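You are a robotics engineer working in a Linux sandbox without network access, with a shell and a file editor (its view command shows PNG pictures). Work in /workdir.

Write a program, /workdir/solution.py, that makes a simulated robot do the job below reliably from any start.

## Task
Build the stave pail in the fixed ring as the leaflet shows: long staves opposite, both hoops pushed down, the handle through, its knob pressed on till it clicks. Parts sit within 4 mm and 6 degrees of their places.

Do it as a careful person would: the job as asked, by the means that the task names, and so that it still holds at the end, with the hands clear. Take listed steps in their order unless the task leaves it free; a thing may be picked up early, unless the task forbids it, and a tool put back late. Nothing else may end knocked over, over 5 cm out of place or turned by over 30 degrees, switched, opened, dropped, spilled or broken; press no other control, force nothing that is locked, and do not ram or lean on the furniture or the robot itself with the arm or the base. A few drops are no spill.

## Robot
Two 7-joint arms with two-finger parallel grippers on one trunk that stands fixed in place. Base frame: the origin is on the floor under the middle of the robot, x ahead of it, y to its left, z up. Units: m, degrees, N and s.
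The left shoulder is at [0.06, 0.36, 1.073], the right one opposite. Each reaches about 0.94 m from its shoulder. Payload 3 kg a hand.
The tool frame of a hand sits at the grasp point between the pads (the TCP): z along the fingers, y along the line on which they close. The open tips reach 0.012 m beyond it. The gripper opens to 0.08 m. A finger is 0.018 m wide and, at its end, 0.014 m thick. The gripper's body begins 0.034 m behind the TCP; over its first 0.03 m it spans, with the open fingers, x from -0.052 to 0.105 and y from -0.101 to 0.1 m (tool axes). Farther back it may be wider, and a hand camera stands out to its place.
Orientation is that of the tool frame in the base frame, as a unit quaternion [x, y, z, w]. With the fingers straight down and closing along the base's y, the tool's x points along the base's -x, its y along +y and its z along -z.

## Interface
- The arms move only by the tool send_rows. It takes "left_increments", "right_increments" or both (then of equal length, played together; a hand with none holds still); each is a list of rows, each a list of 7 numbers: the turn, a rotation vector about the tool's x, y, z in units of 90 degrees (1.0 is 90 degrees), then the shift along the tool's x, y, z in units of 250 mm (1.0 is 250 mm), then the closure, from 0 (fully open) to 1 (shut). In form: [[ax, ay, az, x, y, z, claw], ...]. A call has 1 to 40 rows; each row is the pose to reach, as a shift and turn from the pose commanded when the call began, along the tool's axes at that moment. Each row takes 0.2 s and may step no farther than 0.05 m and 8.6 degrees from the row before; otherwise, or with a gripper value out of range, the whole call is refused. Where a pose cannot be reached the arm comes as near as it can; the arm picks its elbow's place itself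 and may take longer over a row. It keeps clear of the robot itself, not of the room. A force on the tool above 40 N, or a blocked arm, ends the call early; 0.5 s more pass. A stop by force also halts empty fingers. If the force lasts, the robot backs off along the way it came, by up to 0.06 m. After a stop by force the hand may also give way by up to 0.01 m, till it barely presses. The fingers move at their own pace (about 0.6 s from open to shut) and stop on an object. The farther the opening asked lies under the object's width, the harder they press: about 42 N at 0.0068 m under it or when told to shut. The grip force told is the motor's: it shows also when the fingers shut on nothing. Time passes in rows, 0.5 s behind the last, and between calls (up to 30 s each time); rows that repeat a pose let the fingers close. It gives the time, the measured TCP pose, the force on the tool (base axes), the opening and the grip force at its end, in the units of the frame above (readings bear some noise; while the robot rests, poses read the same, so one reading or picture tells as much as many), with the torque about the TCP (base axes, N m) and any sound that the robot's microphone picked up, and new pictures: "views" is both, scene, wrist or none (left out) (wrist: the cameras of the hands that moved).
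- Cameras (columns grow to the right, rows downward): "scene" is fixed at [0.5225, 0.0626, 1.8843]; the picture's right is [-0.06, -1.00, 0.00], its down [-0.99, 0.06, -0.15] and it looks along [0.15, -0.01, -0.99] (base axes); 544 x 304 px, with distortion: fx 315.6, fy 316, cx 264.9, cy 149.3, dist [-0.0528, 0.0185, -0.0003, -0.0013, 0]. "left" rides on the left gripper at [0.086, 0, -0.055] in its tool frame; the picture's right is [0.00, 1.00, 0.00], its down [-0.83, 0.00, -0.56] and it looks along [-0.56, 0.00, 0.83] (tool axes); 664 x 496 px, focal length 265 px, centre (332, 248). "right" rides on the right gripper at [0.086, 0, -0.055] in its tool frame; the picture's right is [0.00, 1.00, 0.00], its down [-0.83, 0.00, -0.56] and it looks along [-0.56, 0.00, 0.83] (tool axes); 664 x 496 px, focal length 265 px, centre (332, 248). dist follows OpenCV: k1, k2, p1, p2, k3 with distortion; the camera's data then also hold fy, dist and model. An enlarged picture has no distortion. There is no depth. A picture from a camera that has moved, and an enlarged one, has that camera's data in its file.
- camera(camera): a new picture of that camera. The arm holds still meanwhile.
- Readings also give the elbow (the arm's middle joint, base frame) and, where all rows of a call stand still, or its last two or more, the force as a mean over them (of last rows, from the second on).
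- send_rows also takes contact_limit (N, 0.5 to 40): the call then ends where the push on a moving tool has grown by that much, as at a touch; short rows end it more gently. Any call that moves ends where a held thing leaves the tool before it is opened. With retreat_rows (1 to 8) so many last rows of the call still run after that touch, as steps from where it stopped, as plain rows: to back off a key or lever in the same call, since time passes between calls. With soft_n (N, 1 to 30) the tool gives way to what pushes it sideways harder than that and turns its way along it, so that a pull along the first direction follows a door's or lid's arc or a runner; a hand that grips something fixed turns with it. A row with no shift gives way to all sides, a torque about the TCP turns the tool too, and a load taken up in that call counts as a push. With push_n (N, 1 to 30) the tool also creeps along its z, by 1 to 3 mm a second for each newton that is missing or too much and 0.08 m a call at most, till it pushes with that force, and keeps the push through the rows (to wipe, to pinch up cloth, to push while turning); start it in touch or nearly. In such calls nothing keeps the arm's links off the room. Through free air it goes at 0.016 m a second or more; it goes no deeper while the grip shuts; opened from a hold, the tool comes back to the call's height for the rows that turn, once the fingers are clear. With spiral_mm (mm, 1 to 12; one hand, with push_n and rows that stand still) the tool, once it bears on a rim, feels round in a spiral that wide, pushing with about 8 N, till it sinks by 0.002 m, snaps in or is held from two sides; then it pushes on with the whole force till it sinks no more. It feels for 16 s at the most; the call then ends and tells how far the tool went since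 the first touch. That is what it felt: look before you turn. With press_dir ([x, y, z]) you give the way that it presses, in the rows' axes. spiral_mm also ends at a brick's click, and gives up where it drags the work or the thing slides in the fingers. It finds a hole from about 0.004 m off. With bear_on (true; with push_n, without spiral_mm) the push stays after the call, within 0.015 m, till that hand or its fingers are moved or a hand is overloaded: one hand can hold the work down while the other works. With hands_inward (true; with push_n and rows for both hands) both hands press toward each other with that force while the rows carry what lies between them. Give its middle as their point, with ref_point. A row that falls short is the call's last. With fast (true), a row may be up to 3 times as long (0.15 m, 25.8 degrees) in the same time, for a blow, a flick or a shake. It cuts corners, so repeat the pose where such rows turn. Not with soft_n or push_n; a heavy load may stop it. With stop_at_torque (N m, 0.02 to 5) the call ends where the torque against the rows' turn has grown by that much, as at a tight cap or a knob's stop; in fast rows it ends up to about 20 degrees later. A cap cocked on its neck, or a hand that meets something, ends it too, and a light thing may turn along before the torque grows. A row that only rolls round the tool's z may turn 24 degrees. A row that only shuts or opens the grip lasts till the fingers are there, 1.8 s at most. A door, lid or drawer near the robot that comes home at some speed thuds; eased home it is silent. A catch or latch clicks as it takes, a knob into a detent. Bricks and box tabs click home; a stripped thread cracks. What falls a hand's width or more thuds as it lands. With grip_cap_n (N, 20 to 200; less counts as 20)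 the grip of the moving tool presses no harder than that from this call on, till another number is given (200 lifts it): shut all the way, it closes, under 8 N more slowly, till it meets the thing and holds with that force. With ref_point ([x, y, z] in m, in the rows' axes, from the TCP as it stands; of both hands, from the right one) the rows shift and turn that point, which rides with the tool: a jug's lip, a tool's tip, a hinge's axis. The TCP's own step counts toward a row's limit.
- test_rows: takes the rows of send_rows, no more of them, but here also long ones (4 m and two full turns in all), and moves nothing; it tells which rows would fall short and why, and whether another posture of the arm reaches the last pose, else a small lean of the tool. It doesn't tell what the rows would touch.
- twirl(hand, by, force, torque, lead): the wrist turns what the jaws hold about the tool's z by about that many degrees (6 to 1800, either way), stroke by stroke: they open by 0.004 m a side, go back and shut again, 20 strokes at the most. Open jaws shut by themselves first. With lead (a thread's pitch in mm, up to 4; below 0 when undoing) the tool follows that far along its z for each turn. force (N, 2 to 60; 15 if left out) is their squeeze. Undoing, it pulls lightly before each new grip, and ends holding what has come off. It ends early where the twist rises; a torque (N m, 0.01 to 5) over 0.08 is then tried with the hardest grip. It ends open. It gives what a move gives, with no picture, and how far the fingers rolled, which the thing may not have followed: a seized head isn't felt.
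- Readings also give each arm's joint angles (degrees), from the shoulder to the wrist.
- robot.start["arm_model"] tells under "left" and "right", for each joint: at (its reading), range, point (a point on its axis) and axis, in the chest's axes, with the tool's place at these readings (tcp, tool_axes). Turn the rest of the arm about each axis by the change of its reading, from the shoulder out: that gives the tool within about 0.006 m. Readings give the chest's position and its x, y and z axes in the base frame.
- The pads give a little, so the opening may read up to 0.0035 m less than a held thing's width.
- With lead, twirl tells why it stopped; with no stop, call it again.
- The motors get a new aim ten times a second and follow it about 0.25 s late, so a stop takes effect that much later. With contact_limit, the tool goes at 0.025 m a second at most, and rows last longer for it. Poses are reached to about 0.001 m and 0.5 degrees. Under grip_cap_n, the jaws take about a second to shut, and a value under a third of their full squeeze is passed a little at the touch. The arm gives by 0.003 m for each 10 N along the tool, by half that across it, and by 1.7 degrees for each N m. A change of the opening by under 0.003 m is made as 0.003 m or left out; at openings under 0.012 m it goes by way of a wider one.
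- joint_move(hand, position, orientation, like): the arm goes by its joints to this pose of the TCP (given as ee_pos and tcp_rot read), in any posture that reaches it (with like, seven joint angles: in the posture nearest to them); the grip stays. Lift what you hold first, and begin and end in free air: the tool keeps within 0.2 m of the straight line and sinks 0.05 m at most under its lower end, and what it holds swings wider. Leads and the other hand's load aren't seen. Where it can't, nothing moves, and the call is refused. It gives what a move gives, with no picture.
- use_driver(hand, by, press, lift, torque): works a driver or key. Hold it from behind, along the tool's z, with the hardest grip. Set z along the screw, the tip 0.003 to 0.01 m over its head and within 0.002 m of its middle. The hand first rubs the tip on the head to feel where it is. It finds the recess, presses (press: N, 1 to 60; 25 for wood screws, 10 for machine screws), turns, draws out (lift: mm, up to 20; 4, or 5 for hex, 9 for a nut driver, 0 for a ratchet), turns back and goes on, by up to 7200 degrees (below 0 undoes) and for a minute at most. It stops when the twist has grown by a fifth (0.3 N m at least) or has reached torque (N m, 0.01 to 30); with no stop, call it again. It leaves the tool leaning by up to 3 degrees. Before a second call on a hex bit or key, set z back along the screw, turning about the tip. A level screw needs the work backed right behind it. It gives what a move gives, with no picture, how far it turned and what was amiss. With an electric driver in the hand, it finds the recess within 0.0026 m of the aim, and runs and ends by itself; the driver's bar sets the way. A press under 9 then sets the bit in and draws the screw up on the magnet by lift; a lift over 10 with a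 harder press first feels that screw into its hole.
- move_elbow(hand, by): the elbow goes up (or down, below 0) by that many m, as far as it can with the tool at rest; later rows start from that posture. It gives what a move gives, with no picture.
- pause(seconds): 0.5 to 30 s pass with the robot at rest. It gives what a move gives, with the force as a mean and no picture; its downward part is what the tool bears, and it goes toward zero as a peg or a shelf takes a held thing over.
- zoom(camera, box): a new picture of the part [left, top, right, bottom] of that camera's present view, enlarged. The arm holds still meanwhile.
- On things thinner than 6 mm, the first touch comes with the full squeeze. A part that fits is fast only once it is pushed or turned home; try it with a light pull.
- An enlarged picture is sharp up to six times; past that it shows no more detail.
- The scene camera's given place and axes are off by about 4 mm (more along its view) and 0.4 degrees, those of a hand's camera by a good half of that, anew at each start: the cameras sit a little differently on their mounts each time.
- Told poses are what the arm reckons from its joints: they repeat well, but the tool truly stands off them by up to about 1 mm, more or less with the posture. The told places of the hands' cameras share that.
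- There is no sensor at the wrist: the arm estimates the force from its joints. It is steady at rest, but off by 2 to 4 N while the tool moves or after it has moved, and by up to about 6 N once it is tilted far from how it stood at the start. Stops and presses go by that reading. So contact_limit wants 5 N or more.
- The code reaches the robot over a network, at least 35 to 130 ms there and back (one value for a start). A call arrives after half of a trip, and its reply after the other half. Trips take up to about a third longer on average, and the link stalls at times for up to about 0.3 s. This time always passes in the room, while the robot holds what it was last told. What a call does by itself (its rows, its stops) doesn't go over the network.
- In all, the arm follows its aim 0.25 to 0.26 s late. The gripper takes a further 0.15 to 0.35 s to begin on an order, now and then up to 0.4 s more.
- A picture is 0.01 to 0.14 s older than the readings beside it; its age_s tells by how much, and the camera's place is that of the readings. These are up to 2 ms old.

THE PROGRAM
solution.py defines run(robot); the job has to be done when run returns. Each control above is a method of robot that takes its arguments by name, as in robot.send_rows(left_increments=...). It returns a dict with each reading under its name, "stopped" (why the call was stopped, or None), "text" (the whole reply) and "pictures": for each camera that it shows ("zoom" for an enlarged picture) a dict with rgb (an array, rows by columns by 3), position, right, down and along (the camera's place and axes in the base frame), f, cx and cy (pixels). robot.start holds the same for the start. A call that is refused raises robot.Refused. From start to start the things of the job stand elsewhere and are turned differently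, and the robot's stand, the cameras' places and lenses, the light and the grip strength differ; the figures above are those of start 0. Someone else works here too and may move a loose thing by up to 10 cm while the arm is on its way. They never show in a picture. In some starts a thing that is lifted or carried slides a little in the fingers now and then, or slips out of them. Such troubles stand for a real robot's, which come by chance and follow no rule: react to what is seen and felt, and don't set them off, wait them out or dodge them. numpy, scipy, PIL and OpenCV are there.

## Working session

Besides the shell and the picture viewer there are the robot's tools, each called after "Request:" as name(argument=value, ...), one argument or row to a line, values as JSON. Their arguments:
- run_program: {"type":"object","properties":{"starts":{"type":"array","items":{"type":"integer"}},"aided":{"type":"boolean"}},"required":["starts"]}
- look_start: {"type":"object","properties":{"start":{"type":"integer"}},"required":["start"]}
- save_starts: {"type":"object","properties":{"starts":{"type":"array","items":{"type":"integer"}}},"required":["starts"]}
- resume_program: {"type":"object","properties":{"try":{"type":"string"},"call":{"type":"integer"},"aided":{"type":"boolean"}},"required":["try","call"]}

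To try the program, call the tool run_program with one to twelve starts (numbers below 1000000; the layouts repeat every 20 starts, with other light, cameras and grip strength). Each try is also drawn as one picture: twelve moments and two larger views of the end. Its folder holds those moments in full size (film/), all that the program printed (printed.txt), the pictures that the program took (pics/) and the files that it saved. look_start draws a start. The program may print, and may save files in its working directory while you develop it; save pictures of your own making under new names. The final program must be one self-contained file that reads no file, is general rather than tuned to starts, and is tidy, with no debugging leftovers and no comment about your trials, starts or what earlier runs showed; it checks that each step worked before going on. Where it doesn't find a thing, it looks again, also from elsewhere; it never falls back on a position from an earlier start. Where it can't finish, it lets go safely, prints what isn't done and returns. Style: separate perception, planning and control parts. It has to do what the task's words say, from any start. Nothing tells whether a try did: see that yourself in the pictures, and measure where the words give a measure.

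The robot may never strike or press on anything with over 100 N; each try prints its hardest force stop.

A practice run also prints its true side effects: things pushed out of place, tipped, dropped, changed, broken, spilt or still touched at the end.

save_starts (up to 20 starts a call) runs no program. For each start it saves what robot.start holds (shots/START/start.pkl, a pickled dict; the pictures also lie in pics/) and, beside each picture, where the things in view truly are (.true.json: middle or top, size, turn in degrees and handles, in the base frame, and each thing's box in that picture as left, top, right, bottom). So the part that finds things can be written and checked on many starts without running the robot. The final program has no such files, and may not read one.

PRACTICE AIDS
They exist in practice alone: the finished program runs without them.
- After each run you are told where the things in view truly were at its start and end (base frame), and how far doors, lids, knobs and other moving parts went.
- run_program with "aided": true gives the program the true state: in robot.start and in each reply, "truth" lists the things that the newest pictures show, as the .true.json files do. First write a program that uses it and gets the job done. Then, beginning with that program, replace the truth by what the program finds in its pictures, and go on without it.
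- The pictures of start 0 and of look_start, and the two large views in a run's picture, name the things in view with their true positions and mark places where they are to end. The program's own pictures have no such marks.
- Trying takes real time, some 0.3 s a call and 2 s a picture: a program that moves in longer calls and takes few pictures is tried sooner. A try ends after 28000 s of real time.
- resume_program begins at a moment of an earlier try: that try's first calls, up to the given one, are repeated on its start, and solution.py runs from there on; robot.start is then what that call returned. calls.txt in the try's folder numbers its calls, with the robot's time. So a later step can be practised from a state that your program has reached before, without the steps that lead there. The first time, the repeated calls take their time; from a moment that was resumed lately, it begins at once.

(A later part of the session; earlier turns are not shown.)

```bash
cd /workdir; cat dev/src/41_staves.py dev/src/43_retrieval.py
```

```text
# ======================================================================================
# Planning: grips on the staves, and their ways into the ring
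# ======================================================================================

GROOVE_AIM = 0.0008
FACE_OPENING, EDGE_OPENING, LET_GO_OPENING, NUDGE_OPENING = 0.028, 0.072, 0.018, 0.024
LOOSE_EDGE_OPENING = 0.052


def face_grip(side, slant=0.0, offset=0.0, depth=0.012):
    """The tool in a short stave's frame, with the pads on its faces and the tips so deep."""
    height = SHORT_HEIGHT - depth + FINGERTIP
    return pose([mid_wall(height), offset, height], frame(turn(STAVE_OUT, slant) @ -STAVE_UP, side * STAVE_OUT))


def edge_grip(slant):
    """The tool in a long stave's frame, with the pads on its edges beside the hole and the camera below."""
    beside_hole = [mid_wall(HOLE_HEIGHT) + 0.001, 0, HOLE_HEIGHT + 0.003]
    return backed(pose(beside_hole, frame(turn(Y, slant) @ -STAVE_UP, -Y)), 0.006)


def on_edges(grip):
    return abs(grip[1, 1]) > 0.7


def opening_for(grip):
    return EDGE_OPENING if on_edges(grip) else FACE_OPENING


def widths_for(grip):
    """The least and the most that the shut fingers may read."""
    return (0.034, 0.054) if on_edges(grip) else (0.006, 0.017)


class Surroundings:
    """The bodies round a stave's place, for measuring the gaps to them point by point.

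    A stave that comes down straight wedges its neighbours back to their own places, so its
    gaps are measured to those.
    """

    def __init__(self, bodies, place):
        middles = [(body, inward(place, body.middle)) for body in bodies]
        neighbours = [Body(body.shape, place @ pose(axes=turn(Z, np.sign(middle[1]) * STAVE_SPAN)))
                      for body, middle in middles if np.linalg.norm((middle - SHORT_STAVE.middle)[:2]) < 0.06]
        self.neighbours = [(body, body.cloud) for body in neighbours]
        cloud = cloud_of(bodies)
        self.tops = cloud[cloud[:, 2] > place[2, 3] + LEDGES[1]]

    def hand_gaps(self, tool, opening):
        return hand_distance(tool, opening, self.tops)

    def gaps(self, stave):
        own = stave.cloud
        return np.concatenate([[1.0], *(np.r_[body.distance(own), stave.distance(cloud)]
                                        for body, cloud in self.neighbours)])


@dataclass
class Seating:
    """A way to bring a stave home: the grip, and how the stave stands when it is let go."""
    cost: float
    grip: np.ndarray
    lean: float = 0.0
    sway: float = 0.0
    rise: float = 0.002


def strain(kinematics, tool):
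    """How far a pose is from being reached with ease, as a length."""
    return (shortfall(kinematics.spare(tool), 0.005)
            + 0.0003 * shortfall(kinematics.twist_room(tool), 3.0))


def plan_long_seating(kinematics, source, place, obstacles):
    """The grip that best reaches both the stave in the rack and its place, coming from above."""
    def seating(slant):
        grip = edge_grip(slant)
        tools = np.array([shifted(end, rise * Z) @ grip for end in (source, place) for rise in (0, 0.03, 0.06)])
        spare, gap = kinematics.spare(tools).min(), kinematics.gaps(tools, EDGE_OPENING, obstacles).min()
        if spare < 0.001 or gap < 0.003:
            return Seating(math.inf, grip)
        return Seating(2000 * shortfall(spare, 0.0035) + 100 * shortfall(spare, 0.012)
                       + 1500 * shortfall(gap, 0.009) + 100 * shortfall(gap, 0.02), grip)

    return min(map(seating, range(30, 66)), key=lambda option: option.cost)


def plan_short_seating(kinematics, source, place, seated):
    """The grip, and the least lean at letting go, that keep the hand clear and within reach."""
    def unpack(side, values):
        lean, sway, slant, offset, rise, depth = values
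        return Seating(0.0, face_grip(side, slant, offset / 1000, depth / 1000), lean, sway, rise / 1000)

    def faults(values, side):
        plan = unpack(side, values)
        stave = Body(SHORT_STAVE, leaning(place, plan.lean, plan.sway, plan.rise * Z))
        tool = stave.pose @ plan.grip
        return np.r_[500 * shortfall(seated.hand_gaps(tool, LET_GO_OPENING), 0.007),
                     1000 * shortfall(seated.gaps(stave), 0.0002),
                     10000 * strain(kinematics, tool),
                     10000 * strain(kinematics, shifted(source, 0.06 * Z) @ plan.grip),
                     (values - [0, 0, 0, 0, 3, 13]) * [0.35, 0.5, 0.07, 0.1, 0.2, 0.6]]

    options = []
    for side, lean, slant in itertools.product((-1, 1), (0, -8), (-15, 0, 15)):
        start = np.array([lean, 0, slant, 0, 6.0, 12.0])
        if np.linalg.norm(faults(start, side)) < 300:
            result = least_squares(faults, start, args=(side,), max_nfev=30, x_scale=[1, 1, 3, 3, 2, 2],
                                   bounds=([-12, -8, -30, -12, 3, 10], [5, 8, 30, 12, 9, 13]))
            options.append(unpack(side, result.x))
            options[-1].cost = result.cost
    return min(options, key=lambda option: option.cost, default=Seating(math.inf, np.eye(4)))


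def plan_descent(router, load, place, plan, seated):
    """The held stave's poses from free air down to where it is let go."""
    grip = inverse(load.pose)

    def stave_at(values, rise):
        out, aside, lean, sway = values
        return Body(load.shape, leaning(place, lean, sway, (out / 1000, aside / 1000, rise)))

    def faults(values, rise, below):
        stave = stave_at(values, rise)
        tool = stave.pose @ grip
        wanted = np.interp(rise, [0.012, 0.03, 0.06], [0.0002, 0.002, 0.007])
        held_back = np.interp(rise, [0.016, 0.03], [20, 0.03])
        aim = np.interp(rise, [0.003, 0.01], [0, 1000 * GROOVE_AIM])
        return np.r_[500 * shortfall(seated.hand_gaps(tool, LET_GO_OPENING), 0.007),
                     np.interp(rise, [0.01, 0.03], [1000, 400]) * shortfall(seated.gaps(stave), wanted),
                     10000 * strain(router.kinematics, tool),
                     (values - below) * [0.15, 0.15, 0.25, 0.25],
                     (values[:2] - [aim, 0]) * held_back, 0.05 * values[2:]]

    values, staves = np.array([0, 0, plan.lean, plan.sway]), []
    for rise in np.r_[np.arange(plan.rise, 0.036, 0.008), np.arange(0.045, 0.26, 0.015)]:
        values = least_squares(faults, values, args=(rise, values), max_nfev=25, x_scale=[2, 2, 1, 1]).x
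        stave = stave_at(values, rise)
        tool = stave.pose @ grip
        askew = rise < BOTTOM_THICKNESS and np.abs(values[2:] - [plan.lean, plan.sway]).max() > 3
        if (askew or router.kinematics.spare(tool) < 0.002 or seated.gaps(stave).min() < -0.002
                or seated.hand_gaps(tool, LET_GO_OPENING).min(initial=1.0) < -0.0005):
            break
        staves.append(stave.pose)
        shift = router.way_into_the_open(tool) if rise > 0.04 else None
        if shift is not None:
            return [shifted(stave.pose, shift), *staves[::-1]]
    raise Trouble("as it is held, there is no way down to the stave's place")


def plan_nudge(kinematics, stave, place, axes, seated):
    """The cost of the tool pose at which a fingertip has pushed a leaning stave upright, and that pose.

    The fingers straddle the stave's top, with the tool's axes near to the given ones.
    """
    way = -np.sign(stance(stave, place)[0])
    side = -way * np.sign(axes[:, 1] @ place[:3, 0])
    height = 2 * stave.shape.middle[2] - 0.007
    radius = inner_radius(height) - 0.002 if way > 0 else outer_radius(height) + 0.002

    def tool_at(values):
        turned = rotation(np.radians(values[:3])) @ axes
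        corners = np.array([[x, side * NUDGE_OPENING / 2, FINGERTIP] for x in (-0.009, 0.009)]) @ turned.T
        foremost = abs((corners[0] - corners[1]) @ place[:3, 0]) / 2
        return pose(outward(place, [radius - way * foremost, values[3] / 1000, height]) - corners.mean(axis=0),
                    turned)

    def faults(values):
        tool = tool_at(values)
        return 1000 * np.r_[0.4 * shortfall(seated.hand_gaps(tool, NUDGE_OPENING), 0.007),
                            10 * strain(kinematics, tool), values * [7e-5, 7e-5, 7e-5, 1e-4]]

    best = min((least_squares(faults, [0, 0, yaw, 0], max_nfev=25, bounds=([-23, -23, -26, -12], [23, 23, 26, 12]))
                for yaw in (-17, 0, 17)), key=lambda result: result.cost)
    return best.cost, tool_at(best.x)


# ======================================================================================
# Planning: bringing a fallen stave back into the rack
# ======================================================================================

class Clearance:
    """Measures how near a hand comes to the table and to bodies."""

    def __init__(self, bodies, table_height):
        self.bodies, self.table_height, self.cloud = bodies, table_height, cloud_of(bodies)

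    def of_points(self, points):
        gaps = points[..., 2] - self.table_height
        for body in self.bodies:
            near = np.linalg.norm(points - body.middle, axis=-1) < body.shape.radius + 0.01
            if near.any():
                gaps[near] = np.minimum(gaps[near], body.distance(points[near]))
        return gaps

    def of_hand(self, kinematics, tools, opening):
        """The least gap on the way through the poses. The palm counts as a little larger than it is."""
        hand = hand_cloud(opening)
        gaps = self.of_points(carried(np.array(tools), hand)) - 0.004 * (hand[:, 2] < PALM_BOXES[0, 1, 2] + 1e-4)
        return min(gaps.min(), kinematics.gaps(tools, opening, self.cloud).min())


@functools.cache
def all_grips(shape):
    """Tool poses all over a stave, on its faces and on its edges. Shallow ones cost more."""
    length = 2 * shape.middle[2]
    heights = np.linspace(0.02, min(length - 0.015, HOLE_HEIGHT), 6)
    rim = [(0, 0, STAVE_UP), (0, length, -STAVE_UP), *((way, h, -way * Y) for way in (-1, 1) for h in heights)]
    grips = []
    for (way, height, inwards), slant, side, depth in itertools.product(
            rim, range(-45, 46, 15), (-1, 1), (0.007, 0.011, 0.016)):
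        spot = [mid_wall(height) + 0.001, 0.31 * way * outer_radius(height, 1), height]
        at_rim = pose(spot, frame(turn(STAVE_OUT, slant) @ inwards, side * STAVE_OUT))
        grips.append(Option(shortfall(depth, 0.013), backed(at_rim, FINGERTIP - depth)))
    for height, face, slant, side, depth in itertools.product(
            heights, (-1, 1), range(-54, 55, 9), (-1, 1), (0.0025, 0.005, 0.008, 0.012)):
        axes = frame(turn(Y, slant) @ STAVE_OUT * face, side * Y)
        corner = 0.95 * outer_radius(height, np.searchsorted(LEDGES, height))
        ahead = depth - 0.009 * abs(axes[:, 0] @ STAVE_OUT)
        tips = pose([corner, 0, height] + ahead * face * STAVE_OUT, axes)
        grips.append(Option(shortfall(depth, 0.011), backed(tips, FINGERTIP)))
    cloud = shape.cloud
    return [grip for grip in grips if hand_distance(grip.pose, opening_for(grip.pose), cloud).min() > 0.004]


def within_reach(kinematics, tools, steepness=0.3):
    """Which tool poses the arm gets to, with the hand pointing at least so steeply down."""
    return ((kinematics.spare(tools) > 0.001) & (kinematics.twist_room(tools) > 0)
            & (tools[..., 2, 2] < -steepness))


def go_together(first, second):
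    """Whether two hands can come to, hold and leave one stave by these grips."""
    if np.linalg.norm(backed(first, 0.22)[:3, 3] - backed(second, 0.22)[:3, 3]) < 0.27:
        return False
    return all(hand_distance(backed(own, back), opening_for(own),
                             outward(other, hand_cloud(opening_for(other)))).min() > 0.008
               for own, other in ((first, second), (second, first)) for back in (0, 0.03))


@dataclass
class Pickup:
    """A way to take a stave as it lies. Shutting turns it between the pads till it is held by `grip`."""
    cost: float
    tool: np.ndarray = None
    grip: np.ndarray = None
    opening: float = None
    way: np.ndarray = None


class Racking:
    """Plans how a stave of some shape gets into one of the slots, past the bodies on the table."""

    EXCHANGE_COST = 0.02

    def __init__(self, shape, slots, bodies, table_height):
        self.shape, self.slots, self.floor = shape, np.reshape(slots, (-1, 4, 4)), table_height + RACK_HEIGHT
        self.clearance = Clearance(bodies, table_height)
        self.relief = Relief(self.floor, self.clearance.cloud)

    def way_down(self, kinematics, grip):
        """The best way for a stave that is held so, as its poses from free air down into a slot."""
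        options = []
        for slot in self.slots[within_reach(kinematics, self.slots @ grip)]:
            staves = np.array([leaning(slot, 0, 0, (0.0005, 0, rise)) for rise in (0.002, *np.arange(0.04, 0.2, 0.02))])
            cloud = np.concatenate([self.shape.cloud, outward(grip, hand_cloud(opening_for(grip)))])
            free = self.relief.clears(staves, cloud) & (np.arange(len(staves)) > 1)
            staves = staves[:free.argmax() + 1]
            tools = staves @ grip
            if free.any() and within_reach(kinematics, tools).all():
                gap = self.clearance.of_hand(kinematics, tools, opening_for(grip))
                if gap > 0.002:
                    options.append(Option(shortfall(gap, 0.008) + shortfall(kinematics.spare(tools).min(), 0.008)
                                          + 0.001 * (len(tools) - 3), staves[::-1]))
        return cheapest(options)

    def pickups(self, kinematics, stave):
        """Ways to take the stave as it lies, the likeliest first."""
        picks = [Pickup(grip.cost + 3e-4 * abs(roll) + 0.02 * np.linalg.norm(grip.pose[:3, 3] - self.shape.middle),
                        twisted(stave.pose @ grip.pose, np.r_[0, 0, 0, math.radians(roll), 0, 0], FINGERTIP * Z),
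                        grip.pose, opening_for(grip.pose) + 3e-4 * abs(roll))
                 for grip in all_grips(self.shape)
                 for roll in ((0, -12, 12) if on_edges(grip.pose) else (0, -12, 12, -25, 25, -40, 40))]
        tools = np.array([(pick.tool, shifted(pick.tool, 0.1 * Z)) for pick in picks])
        picks = list(itertools.compress(picks, within_reach(kinematics, tools, 0.5).all(axis=1)
                                        & (kinematics.ease(tools) > 0).all(axis=1)))
        with_stave = Clearance([stave, *self.clearance.bodies], self.clearance.table_height)

        def likelihood(pick):
            return pick.cost + self.EXCHANGE_COST * (not within_reach(kinematics, self.slots @ pick.grip).any())

        for pick in sorted(picks, key=likelihood):
            if (with_stave.of_points(finger_corners(pick.tool, pick.opening)).min() > 0.0005
                    and self.clearance.of_hand(kinematics, [pick.tool], round(np.mean(widths_for(pick.grip)), 3)) > 0):
                for pick.way in (-pick.tool[:3, 2], Z):
                    way_in = [shifted(pick.tool, distance * pick.way) for distance in (0, 0.01, 0.025, 0.05, 0.09)]
                    if with_stave.of_hand(kinematics, way_in, pick.opening) > 0.0005:
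                        yield pick
                        break

    def best_pickup(self, arms, stave, spot, random):
        """The arm and the pickup that lead best to a slot, if need be by way of the other hand; or None."""
        options = []
        for kinematics in arms:
            for pick in itertools.islice(self.pickups(kinematics, stave), 40):
                onward = self.way_down(kinematics, pick.grip).cost
                options.append((pick.cost + min(onward, self.EXCHANGE_COST) + random.uniform(0, 0.002),
                                onward < math.inf, kinematics, pick))
        for _, direct, kinematics, pick in sorted(options, key=lambda option: option[0]):
            if direct or self.exchange(kinematics, *all_but(arms, kinematics), pick.grip, spot):
                return kinematics, pick
        return None

    @functools.cache
    def good_grips(self, kinematics):
        """The firm grips by which the arm gets a stave into a slot, the best first."""
        grips = [Option(grip.cost + self.way_down(kinematics, grip.pose).cost
                        + 0.02 * (2 * self.shape.middle[2] - grip.pose[2, 3]), grip.pose)
                 for grip in all_grips(self.shape) if grip.cost == 0]
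        return [grip.pose for grip in sorted(grips, key=lambda grip: grip.cost) if grip.cost < math.inf]

    def exchange(self, giver, taker, grip, spot):
        """The taker's grip and the stave's pose over the spot, for passing it from hand to hand; or None."""
        fitting = (other for other in self.good_grips(taker) if go_together(grip, other))
        for other in itertools.islice(fitting, 6):
            stave = self._meeting((giver, taker), (grip, other), spot)
            if stave is not None:
                return other, stave
        return None

    def _meeting(self, arms, grips, spot):
        random, count = np.random.default_rng(0), 30000
        staves = np.tile(np.eye(4), (count, 1, 1))
        staves[:, :3, :3] = Rotation.from_quat(random.normal(size=(count, 4))).as_matrix()
        offsets = random.uniform((-0.03, -0.05, 0.08), (0.03, 0.05, 0.25), (count, 3))
        staves[:, :3, 3] = spot + offsets - staves[:, :3, :3] @ self.shape.middle
        costs = offsets[:, 2].copy()
        for kinematics, grip in zip(arms, grips):
            for tools in (staves @ grip, staves @ backed(grip, 0.08)):
                from_own_side = -tools[:, 1, 2] * np.sign(kinematics.shoulder[1])
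                costs += (shortfall(kinematics.ease(tools), 0.7) + 0.1 * shortfall(from_own_side, 0.6)
                          + np.where(within_reach(kinematics, tools, 0.2), 0, math.inf))
        hands = [outward(grip, hand_cloud(opening_for(grip))) for grip in grips]
        staves = staves[np.argsort(costs)[:min(500, np.sum(costs < 0.7))]]
        for stave in staves[self.relief.clears(staves, np.concatenate([self.shape.cloud, *hands]))][:30]:
            reliefs = (Relief(self.floor, np.concatenate([self.clearance.cloud, outward(stave, hand),
                                                          outward(stave, self.shape.cloud)])) for hand in hands[::-1])
            if all(relief.clears(stave @ backed(grip, 0.08), hand_cloud(opening_for(grip)))
                   for relief, grip in zip(reliefs, grips)):
                return stave
        return None
```

```bash
cd /workdir; cat dev/src/60_control.py dev/src/70_workshop.py
```

```text
# ======================================================================================
# Control: one arm with its gripper and camera
# ======================================================================================

class Arm:
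    """Drives one arm. `load` is the body that it holds, posed in the tool frame, and `source` is
    the tool's pose when it took that body.

    `bias` and `correction` make up for the errors in the told poses of the arm and its camera.
    """

    def __init__(self, robot, name):
        self.robot, self.name = robot, name
        start = robot.start
        chest = pose(start["chest position"], np.array(start["chest axes"]).T)
        self.kinematics = Kinematics(start["arm_model"][name], chest)
        picture = start["pictures"][name]
        self.mount = inverse(self.kinematics.first_tool) @ camera_pose(picture)
        self.focal, self.centre = picture["f"], np.array([picture["cx"], picture["cy"]])
        self.picture_size = np.array(picture["rgb"].shape[1::-1])
        self.bias, self.correction = np.zeros(3), np.eye(4)
        self.load = self.source = None
        self.opening = FULL_OPENING
        self.read(start)

    def read(self, reply):
        name = self.name
        self.tool = pose(reply[f"{name}_ee_pos"] + self.bias,
                         Rotation.from_quat(reply[f"{name}_tcp_rot"]).as_matrix())
        self.width = reply[f"{name}_gripper_width"]
        self.joints = np.array(reply[f"{name}_joint angles"])

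    @property
    def twist(self):
        return self.kinematics.twist_at(self.joints[6])

    @property
    def camera(self):
        return self.tool @ self.mount @ self.correction

    def cloud(self):
        """Points on the hand and on its load, in the tool frame."""
        hand = hand_cloud(max(self.opening, self.width))
        return np.concatenate([hand, self.load.cloud]) if self.load else hand

    def held(self):
        return Body(self.load.shape, self.tool @ self.load.pose)

    def holding(self, load_pose):
        """The tool pose that brings the load to a pose."""
        return load_pose @ inverse(self.load.pose)

    def rows(self, poses):
        steps = [inverse(self.tool) @ goal for goal in poses]
        return [[*(Rotation.from_matrix(step[:3, :3]).as_rotvec() / (math.pi / 2)).tolist(),
                 *(step[:3, 3] / 0.25).tolist(), float(1 - self.opening / FULL_OPENING)]
                for step in steps]

    def _send(self, poses, **options):
        reply = self.robot.send_rows(**{f"{self.name}_increments": self.rows(poses)}, **options)
        self.read(reply)
        if "left the tool" in (reply["stopped"] or ""):
            self.load = None
            raise Slipped("it slipped out of the fingers")
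        if "out of reach" in reply["text"] and apart(self.tool, poses[-1])[0] > 0.003:
            raise Trouble(f"the {self.name} arm fell short")
        return reply

    def _calls(self, poses):
        """Cuts a way into calls, each of which begins where the tool then stands."""
        while poses:
            distance, swing = apart(self.tool, poses[0])
            if distance > 0.048 or swing > 8.4:
                poses = line(self.tool, poses[0], 0.04) + poses[1:]
            count = next((k for k, goal in enumerate(poses) if k == 40 or apart(self.tool, goal)[1] > 150),
                         len(poses))
            yield poses[:count]
            poses = poses[count:]

    def follow(self, poses, opening=None):
        """Goes through the poses, where nothing should be met."""
        if opening is not None:
            self.opening = opening
        for part in self._calls(list(poses)):
            stop = self._send(part)["stopped"]
            if stop:
                raise Trouble(f"the {self.name} arm was stopped: {stop}")

    def feel(self, poses, limit=7.0):
        """Goes through the poses till something is touched, and tells whether it was."""
        return any(self._send(part, contact_limit=limit)["stopped"] for part in self._calls(list(poses)))

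    def move(self, goal, step=0.015, opening=None):
        self.follow(line(self.tool, goal, step), opening)

    def settle(self, goal):
        """Takes out what is left of the error after a longer move."""
        for _ in range(3):
            distance, swing = apart(self.tool, goal)
            if distance < 0.0003 and swing < 0.2:
                return
            self.follow(line(self.tool, goal, 0.015) + [goal])

    def grip(self, opening):
        """Works the fingers with the tool at rest."""
        self.follow([self.tool] * 3, opening)

    def look(self, around=None):
        """A view from the hand's camera; enlarged, if there are points that it should frame."""
        if around is None:
            picture = self.robot.camera(camera=self.name)["pictures"][self.name]
        else:
            points = inward(self.camera, around)
            pixels = self.centre + self.focal * points[:, :2] / np.maximum(points[:, 2:], 0.02)
            low, high = pixels.min(axis=0), pixels.max(axis=0)
            share = np.clip(np.max((high - low + 16) / self.picture_size), 1 / 6, 1)
            size = share * self.picture_size
            corner = np.clip((low + high - size) / 2, 0, self.picture_size - size)
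            box = np.rint(np.r_[corner, corner + size]).astype(int).tolist()
            picture = self.robot.zoom(camera=self.name, box=box)["pictures"]["zoom"]
        camera = shifted(camera_pose(picture), self.bias) @ self.correction
        return View(picture, camera, Body(finger_shape(self.width), self.tool))

    def calibrate(self, bias, correction):
        self.tool = shifted(self.tool, bias - self.bias)
        self.kinematics.shoulder = self.kinematics.shoulder + bias - self.bias
        self.bias, self.correction = bias, correction

    def relax(self):
        """Brings an elbow that has wandered back up; the tool has to be in free air."""
        if abs(self.joints[2]) > 15:
            upright = self.joints * [0.5, 1, 0, 1, 0, 1, 1]
            self.read(self.robot.joint_move(
                hand=self.name, position=(self.tool[:3, 3] - self.bias).tolist(), like=upright.tolist(),
                orientation=Rotation.from_matrix(self.tool[:3, :3]).as_quat().tolist()))


def shift_together(robot, shifts):
    """Shifts both hands at once, each by its own small vector, and returns the robot's reply."""
    reply = robot.send_rows(**{f"{arm.name}_increments": arm.rows([shifted(arm.tool, shift)] * 2)
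                               for arm, shift in shifts.items()})
    for arm in shifts:
        arm.read(reply)
    return reply


# ======================================================================================
# The job: what is known of the table, and moves over it
# ======================================================================================

ATTEMPTS = 6
PARKING = np.array([0.5, 0.45, 1.05])


class Workshop:
    """The two arms, and what has been seen of the table."""

    def __init__(self, robot):
        self.robot = robot
        self.left, self.right = self.arms = Arm(robot, "left"), Arm(robot, "right")
        self.floor = min(PARKING[2], *(arm.tool[2, 3] for arm in self.arms)) - 0.04
        self.tint = self.pail = self.rack = None
        self.base, self.slots, self.racked, self.strays, self.seated, self.fitted = [], [], [], [], [], []
        self.keep_out = np.zeros((0, 3))

    @property
    def table_height(self):
        return self.pail[2, 3] + RING_FOOT

    def bodies(self, *left_out):
        rack = [self.rack] if self.rack else []
        return all_but(self.base + rack + self.racked + self.strays + self.seated + self.fitted, *left_out)

    def place_of(self, stave):
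        """The place in the ring that the stave stands nearest to."""
        bearing = azimuth(inward(self.pail, stave.middle))
        return self.pail @ pose(axes=turn(Z, bearing - wrapped(bearing - 90, period=STAVE_SPAN)))

    def other(self, arm):
        return self.left if arm is self.right else self.right

    def obstacles(self, arm):
        """Points on all that the hand has to keep off."""
        other = self.other(arm)
        return np.concatenate([self.keep_out, outward(other.tool, other.cloud()), cloud_of(self.bodies())])

    def router(self, arm):
        clouds = [self.obstacles(arm)]
        if self.pail is not None:
            behind = grid(np.arange(0, 0.3, 0.008), span(0.9, 0.008), [0])
            clouds.append(self.pail[:3, 3] + 0.2 * X + behind + 2 * behind[:, :1] * Z)
        return Router(arm.kinematics, Relief(self.floor, np.concatenate(clouds)), arm.cloud())

    def travel(self, arm, goal, opening=None):
        """Takes the hand through free air to the goal."""
        if opening is not None and opening < arm.opening:
            arm.grip(opening)
        arm.opening = arm.opening if opening is None else opening
        self.get_clear(arm)
        arm.follow(self.router(arm).route(arm.tool, arm.twist, goal))
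        arm.settle(goal)

    def get_clear(self, arm):
        """Draws a hand that stands among things up and back till it is in free air."""
        router = self.router(arm)
        if router.relief.clears(shifted(arm.tool, 0.003 * Z), router.cloud):
            return
        options = []
        for way in [Z] if arm.load else [-arm.tool[:3, 2], unit(Z - arm.tool[:3, 2]), Z]:
            tools = np.array([shifted(arm.tool, distance * way) for distance in np.arange(0.01, 0.2, 0.01)])
            free = router.relief.clears(tools, router.cloud) & (arm.kinematics.spare(tools) > 0)
            if free.any():
                tools = tools[:free.argmax() + 1]
                gap = arm.kinematics.gaps(tools, arm.opening, self.obstacles(arm)).min()
                options.append(Option(0.01 * len(tools) + 30 * shortfall(gap, 0.004), tools[-1]))
        if options:
            arm.move(cheapest(options).pose)

    def hover_over(self, arm, goal, opening, way=None, least=0.035):
        """The nearest pose in free air from which the goal is reached in a straight line."""
        way = -goal[:3, 2] if way is None else way
        router = self.router(arm)
        for distance in np.arange(least, 0.2, 0.005):
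            hover = shifted(goal, distance * way)
            if router.relief.clears(shifted(hover, -0.002 * Z), hand_cloud(opening)):
                return hover
        raise Trouble("there is no room for the hand")

    def park(self, arm):
        goal = pose(PARKING * [1, np.sign(arm.kinematics.shoulder[1]), 1], DOWN)
        if apart(arm.tool, goal)[0] > 0.01:
            self.travel(arm, goal)
            arm.relax()

    def view(self, arm, target, direction, distance, twist=None, around=None, level=None):
        """Looks at the target from as near to the wished viewpoint as the arm gets."""
        self.get_clear(arm)
        if not arm.load:
            arm.opening = FULL_OPENING
        twist = arm.twist if twist is None else twist
        self.travel(arm, self.router(arm).viewpoint(arm.mount, target, direction, distance, twist, level))
        return arm.look(around)

    def views_of(self, arm, target, distance, leans, around=None):
        """Views from above, one after another for as long as they are wanted.

        Each leans so far toward the arm's shoulder and so far to the side. Those that the arm
        has no way to are left out.
        """
        home = unit((arm.kinematics.shoulder - target) * [1, 1, 0])
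        for toward, aside in leans:
            with contextlib.suppress(NoWay):
                yield self.view(arm, target, Z + toward * home + aside * np.cross(Z, home), distance, 0, around)

    def wide_views(self, arm, target):
        return self.views_of(arm, target, 0.42, ((0.1, 0), (0.7, 0), (0.4, 0.4), (0.4, -0.4)))

    # ---------------------------------------------------------------- getting to know the table

    def survey(self):
        self.find_pail()
        self.floor = self.table_height + RACK_HEIGHT + 0.01
        self.keep_out = outward(self.rack.pose, grid(span(0.135, 0.01), span(0.135, 0.01), [0.21]))
        for arm in self.arms:
            self.calibrate(arm)
        self.find_staves()
        self.floor, self.keep_out = self.table_height + RACK_HEIGHT, np.zeros((0, 3))

    def find_pail(self):
        self.park(self.right)
        middle = np.r_[WORK_AREA.mean(axis=0), TABLE_HEIGHTS.mean()]
        for view in self.wide_views(self.left, middle):
            self.tint = measure_table_tint(view)
            pail = find_pail(view, self.tint)
            if pail is not None:
                self.set_pail(pail)
                rack = find_rack(view, self.tint, pail)
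                if rack:
                    self.rack = rack
                    return
        raise Trouble("the ring and the rack were not found")

    def set_pail(self, pail):
        self.pail = pail
        self.base = [Body(RING, pail), Body(BOTTOM, pail)]

    def calibrate(self, arm):
        """Measures the errors of the arm and its camera, by looking at the bottom from all round."""
        self.park(self.other(arm))
        target = outward(self.pail, BOTTOM_THICKNESS * Z)
        home = unit((arm.kinematics.shoulder - target) * [1, 1, 0])
        way = np.sign(arm.kinematics.twist_range.mean())
        side = way * np.cross(Z, home)
        views = [self.view(arm, target, Z + lean, distance, way * twist, self.base[0].cloud)
                 for lean, distance, twist in (
                     (home, 0.4, 0), (0.3 * home - 0.4 * side, 0.25, -85), (0.1 * home, 0.19, 0),
                     (0.8 * home, 0.2, 0), (0.3 * home + 0.4 * side, 0.25, 85), (0.2 * home, 0.33, 170))]
        pail, correction = calibrate(views, self.pail)
        if arm is self.left:
            self.set_pail(upright_pail(pail))
        arm.calibrate(self.pail[:3, 3] - pail[:3, 3], correction)

    def find_staves(self):
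        arm, views = self.right, []
        target = self.rack.middle + 0.11 * Z
        frame_points = np.concatenate([self.keep_out, self.rack.cloud])
        for lean, twist in ((0 * X, 150), (0.3 * Y, 60), (0 * X, -20), (-0.5 * X, 0), (-0.4 * Y, 70)):
            views.append(self.view(arm, target, Z + lean, 0.28, twist, frame_points))
            rack = find_rack(views[-1], self.tint, self.pail) if len(views) >= 3 else None
            if rack:
                try:
                    self.rack, self.racked = rack, find_racked_staves(views, rack)
                    self.slots = [Body(stave.shape, stave.pose) for stave in self.racked]
                    return
                except Trouble as trouble:
                    print(f"{trouble}; looking again")
        raise Trouble("the staves were not found")

    def locate(self, arm, shape):
        """Finds a loose part on the table, and makes sure of it from nearby. Returns the last view too."""
        variants = resting_poses(shape, self.table_height)
        target = self.pail[:3, 3] + 0.2 * unit(arm.kinematics.shoulder * Y) - 0.1 * X
        for wide in self.wide_views(arm, target):
            for rough in footprints(wide, self.tint, variants, 3, self.bodies()):
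                around = padded(rough.cloud, 0.03 + 0.15 * shape.radius)
                views = list(self.views_of(arm, rough.middle, 0.16 + shape.radius, ((0.7, 0), (0.1, 0)), around))
                body = views and refind_resting(views, variants, rough.middle, 0.01, self.bodies())
                if body:
                    return body, views[-1]
        raise Trouble("it is nowhere to be seen")

    # ---------------------------------------------------------------- holding things

    def fetch(self, arm, shape, grips_on, goals, opening, widths):
        """Picks a loose part off the table, again and again if it has been moved or slips away."""
        for _ in range(ATTEMPTS):
            body, view = self.locate(arm, shape)
            grip = plan_transfer(arm.kinematics, body, grips_on(body), goals, opening,
                                 self.obstacles(arm), clutter(view, self.tint))
            try:
                self.travel(arm, self.hover_over(arm, body.pose @ grip, opening, Z, 0.05), opening)
                body = refind_resting([arm.look(body.cloud)], [body], body.middle, 0.006, self.bodies())
                if not body:
                    raise Trouble("it is no longer where it lay")
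                self.close_in(arm, body.pose @ grip, Z)
                self.take(arm, body, widths)
                self.check_load(arm)
                return
            except Trouble as trouble:
                print(f"Picking up a part: {trouble}")
                self.put_back(arm, opening)
        raise Trouble("it could not be picked up")

    def choose_goal(self, arm, goals, opening):
        """The row of poses, among the goals for the load, that the arm manages best."""
        goal = plan_goal(arm.kinematics, arm.tool, inverse(arm.load.pose), goals, opening, self.obstacles(arm))
        if goal.pose is None:
            raise Trouble("as it is held, its place is out of reach")
        return goal.pose

    @staticmethod
    def close_in(arm, goal, way):
        """Brings the open fingers round a thing, coming from that way."""
        arm.feel(chained(arm.tool, [shifted(goal, 0.025 * way), goal], 0.005), 9)
        if apart(arm.tool, goal)[0] > 0.003:
            raise Trouble("the fingers met something")

    def take(self, arm, body, widths):
        """Shuts the fingers on the body and lifts it."""
        arm.grip(0.0)
        if not widths[0] < arm.width < widths[1]:
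            raise Trouble("the fingers did not close on it")
        arm.load, arm.source = Body(body.shape, inverse(arm.tool) @ body.pose), arm.tool
        arm.move(shifted(arm.tool, 0.06 * Z), 0.012)
        if arm.width < widths[0]:
            arm.load = None
            raise Slipped("it slipped out of the fingers")

    def check_load(self, arm, watchers=()):
        """Sees how the load lies in the hand by now, if it shows; also through other hands' cameras."""
        views = [hand.look(padded(arm.held().cloud, 0.005)) for hand in (arm, *watchers)]
        arm.load = refind_held(views, arm.tool, arm.load, self.bodies()) or arm.load

    def put_back(self, arm, opening):
        """Sets a load down where it was taken, or else on what lies below it, and opens the fingers."""
        if arm.load and arm.source is None:
            arm.feel(line(arm.tool, shifted(arm.tool, (self.table_height - arm.held().cloud[:, 2].min()) * Z), 0.005))
        elif arm.load:
            self.travel(arm, shifted(arm.source, 0.06 * Z))
            arm.feel(line(arm.tool, shifted(arm.source, 0.001 * Z), 0.005))
        arm.grip(opening)
        arm.load = None

    def leave(self):
        """Sets down what the hands still hold, and takes them clear of the work."""
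        for arm in self.arms[::-1]:
            try:
                if arm.load:
                    self.put_back(arm, min(arm.width + 0.018, FULL_OPENING))
                self.park(arm)
            except (Trouble, self.robot.Refused) as trouble:
                print(f"The {arm.name} hand could not be taken clear: {trouble}")
```

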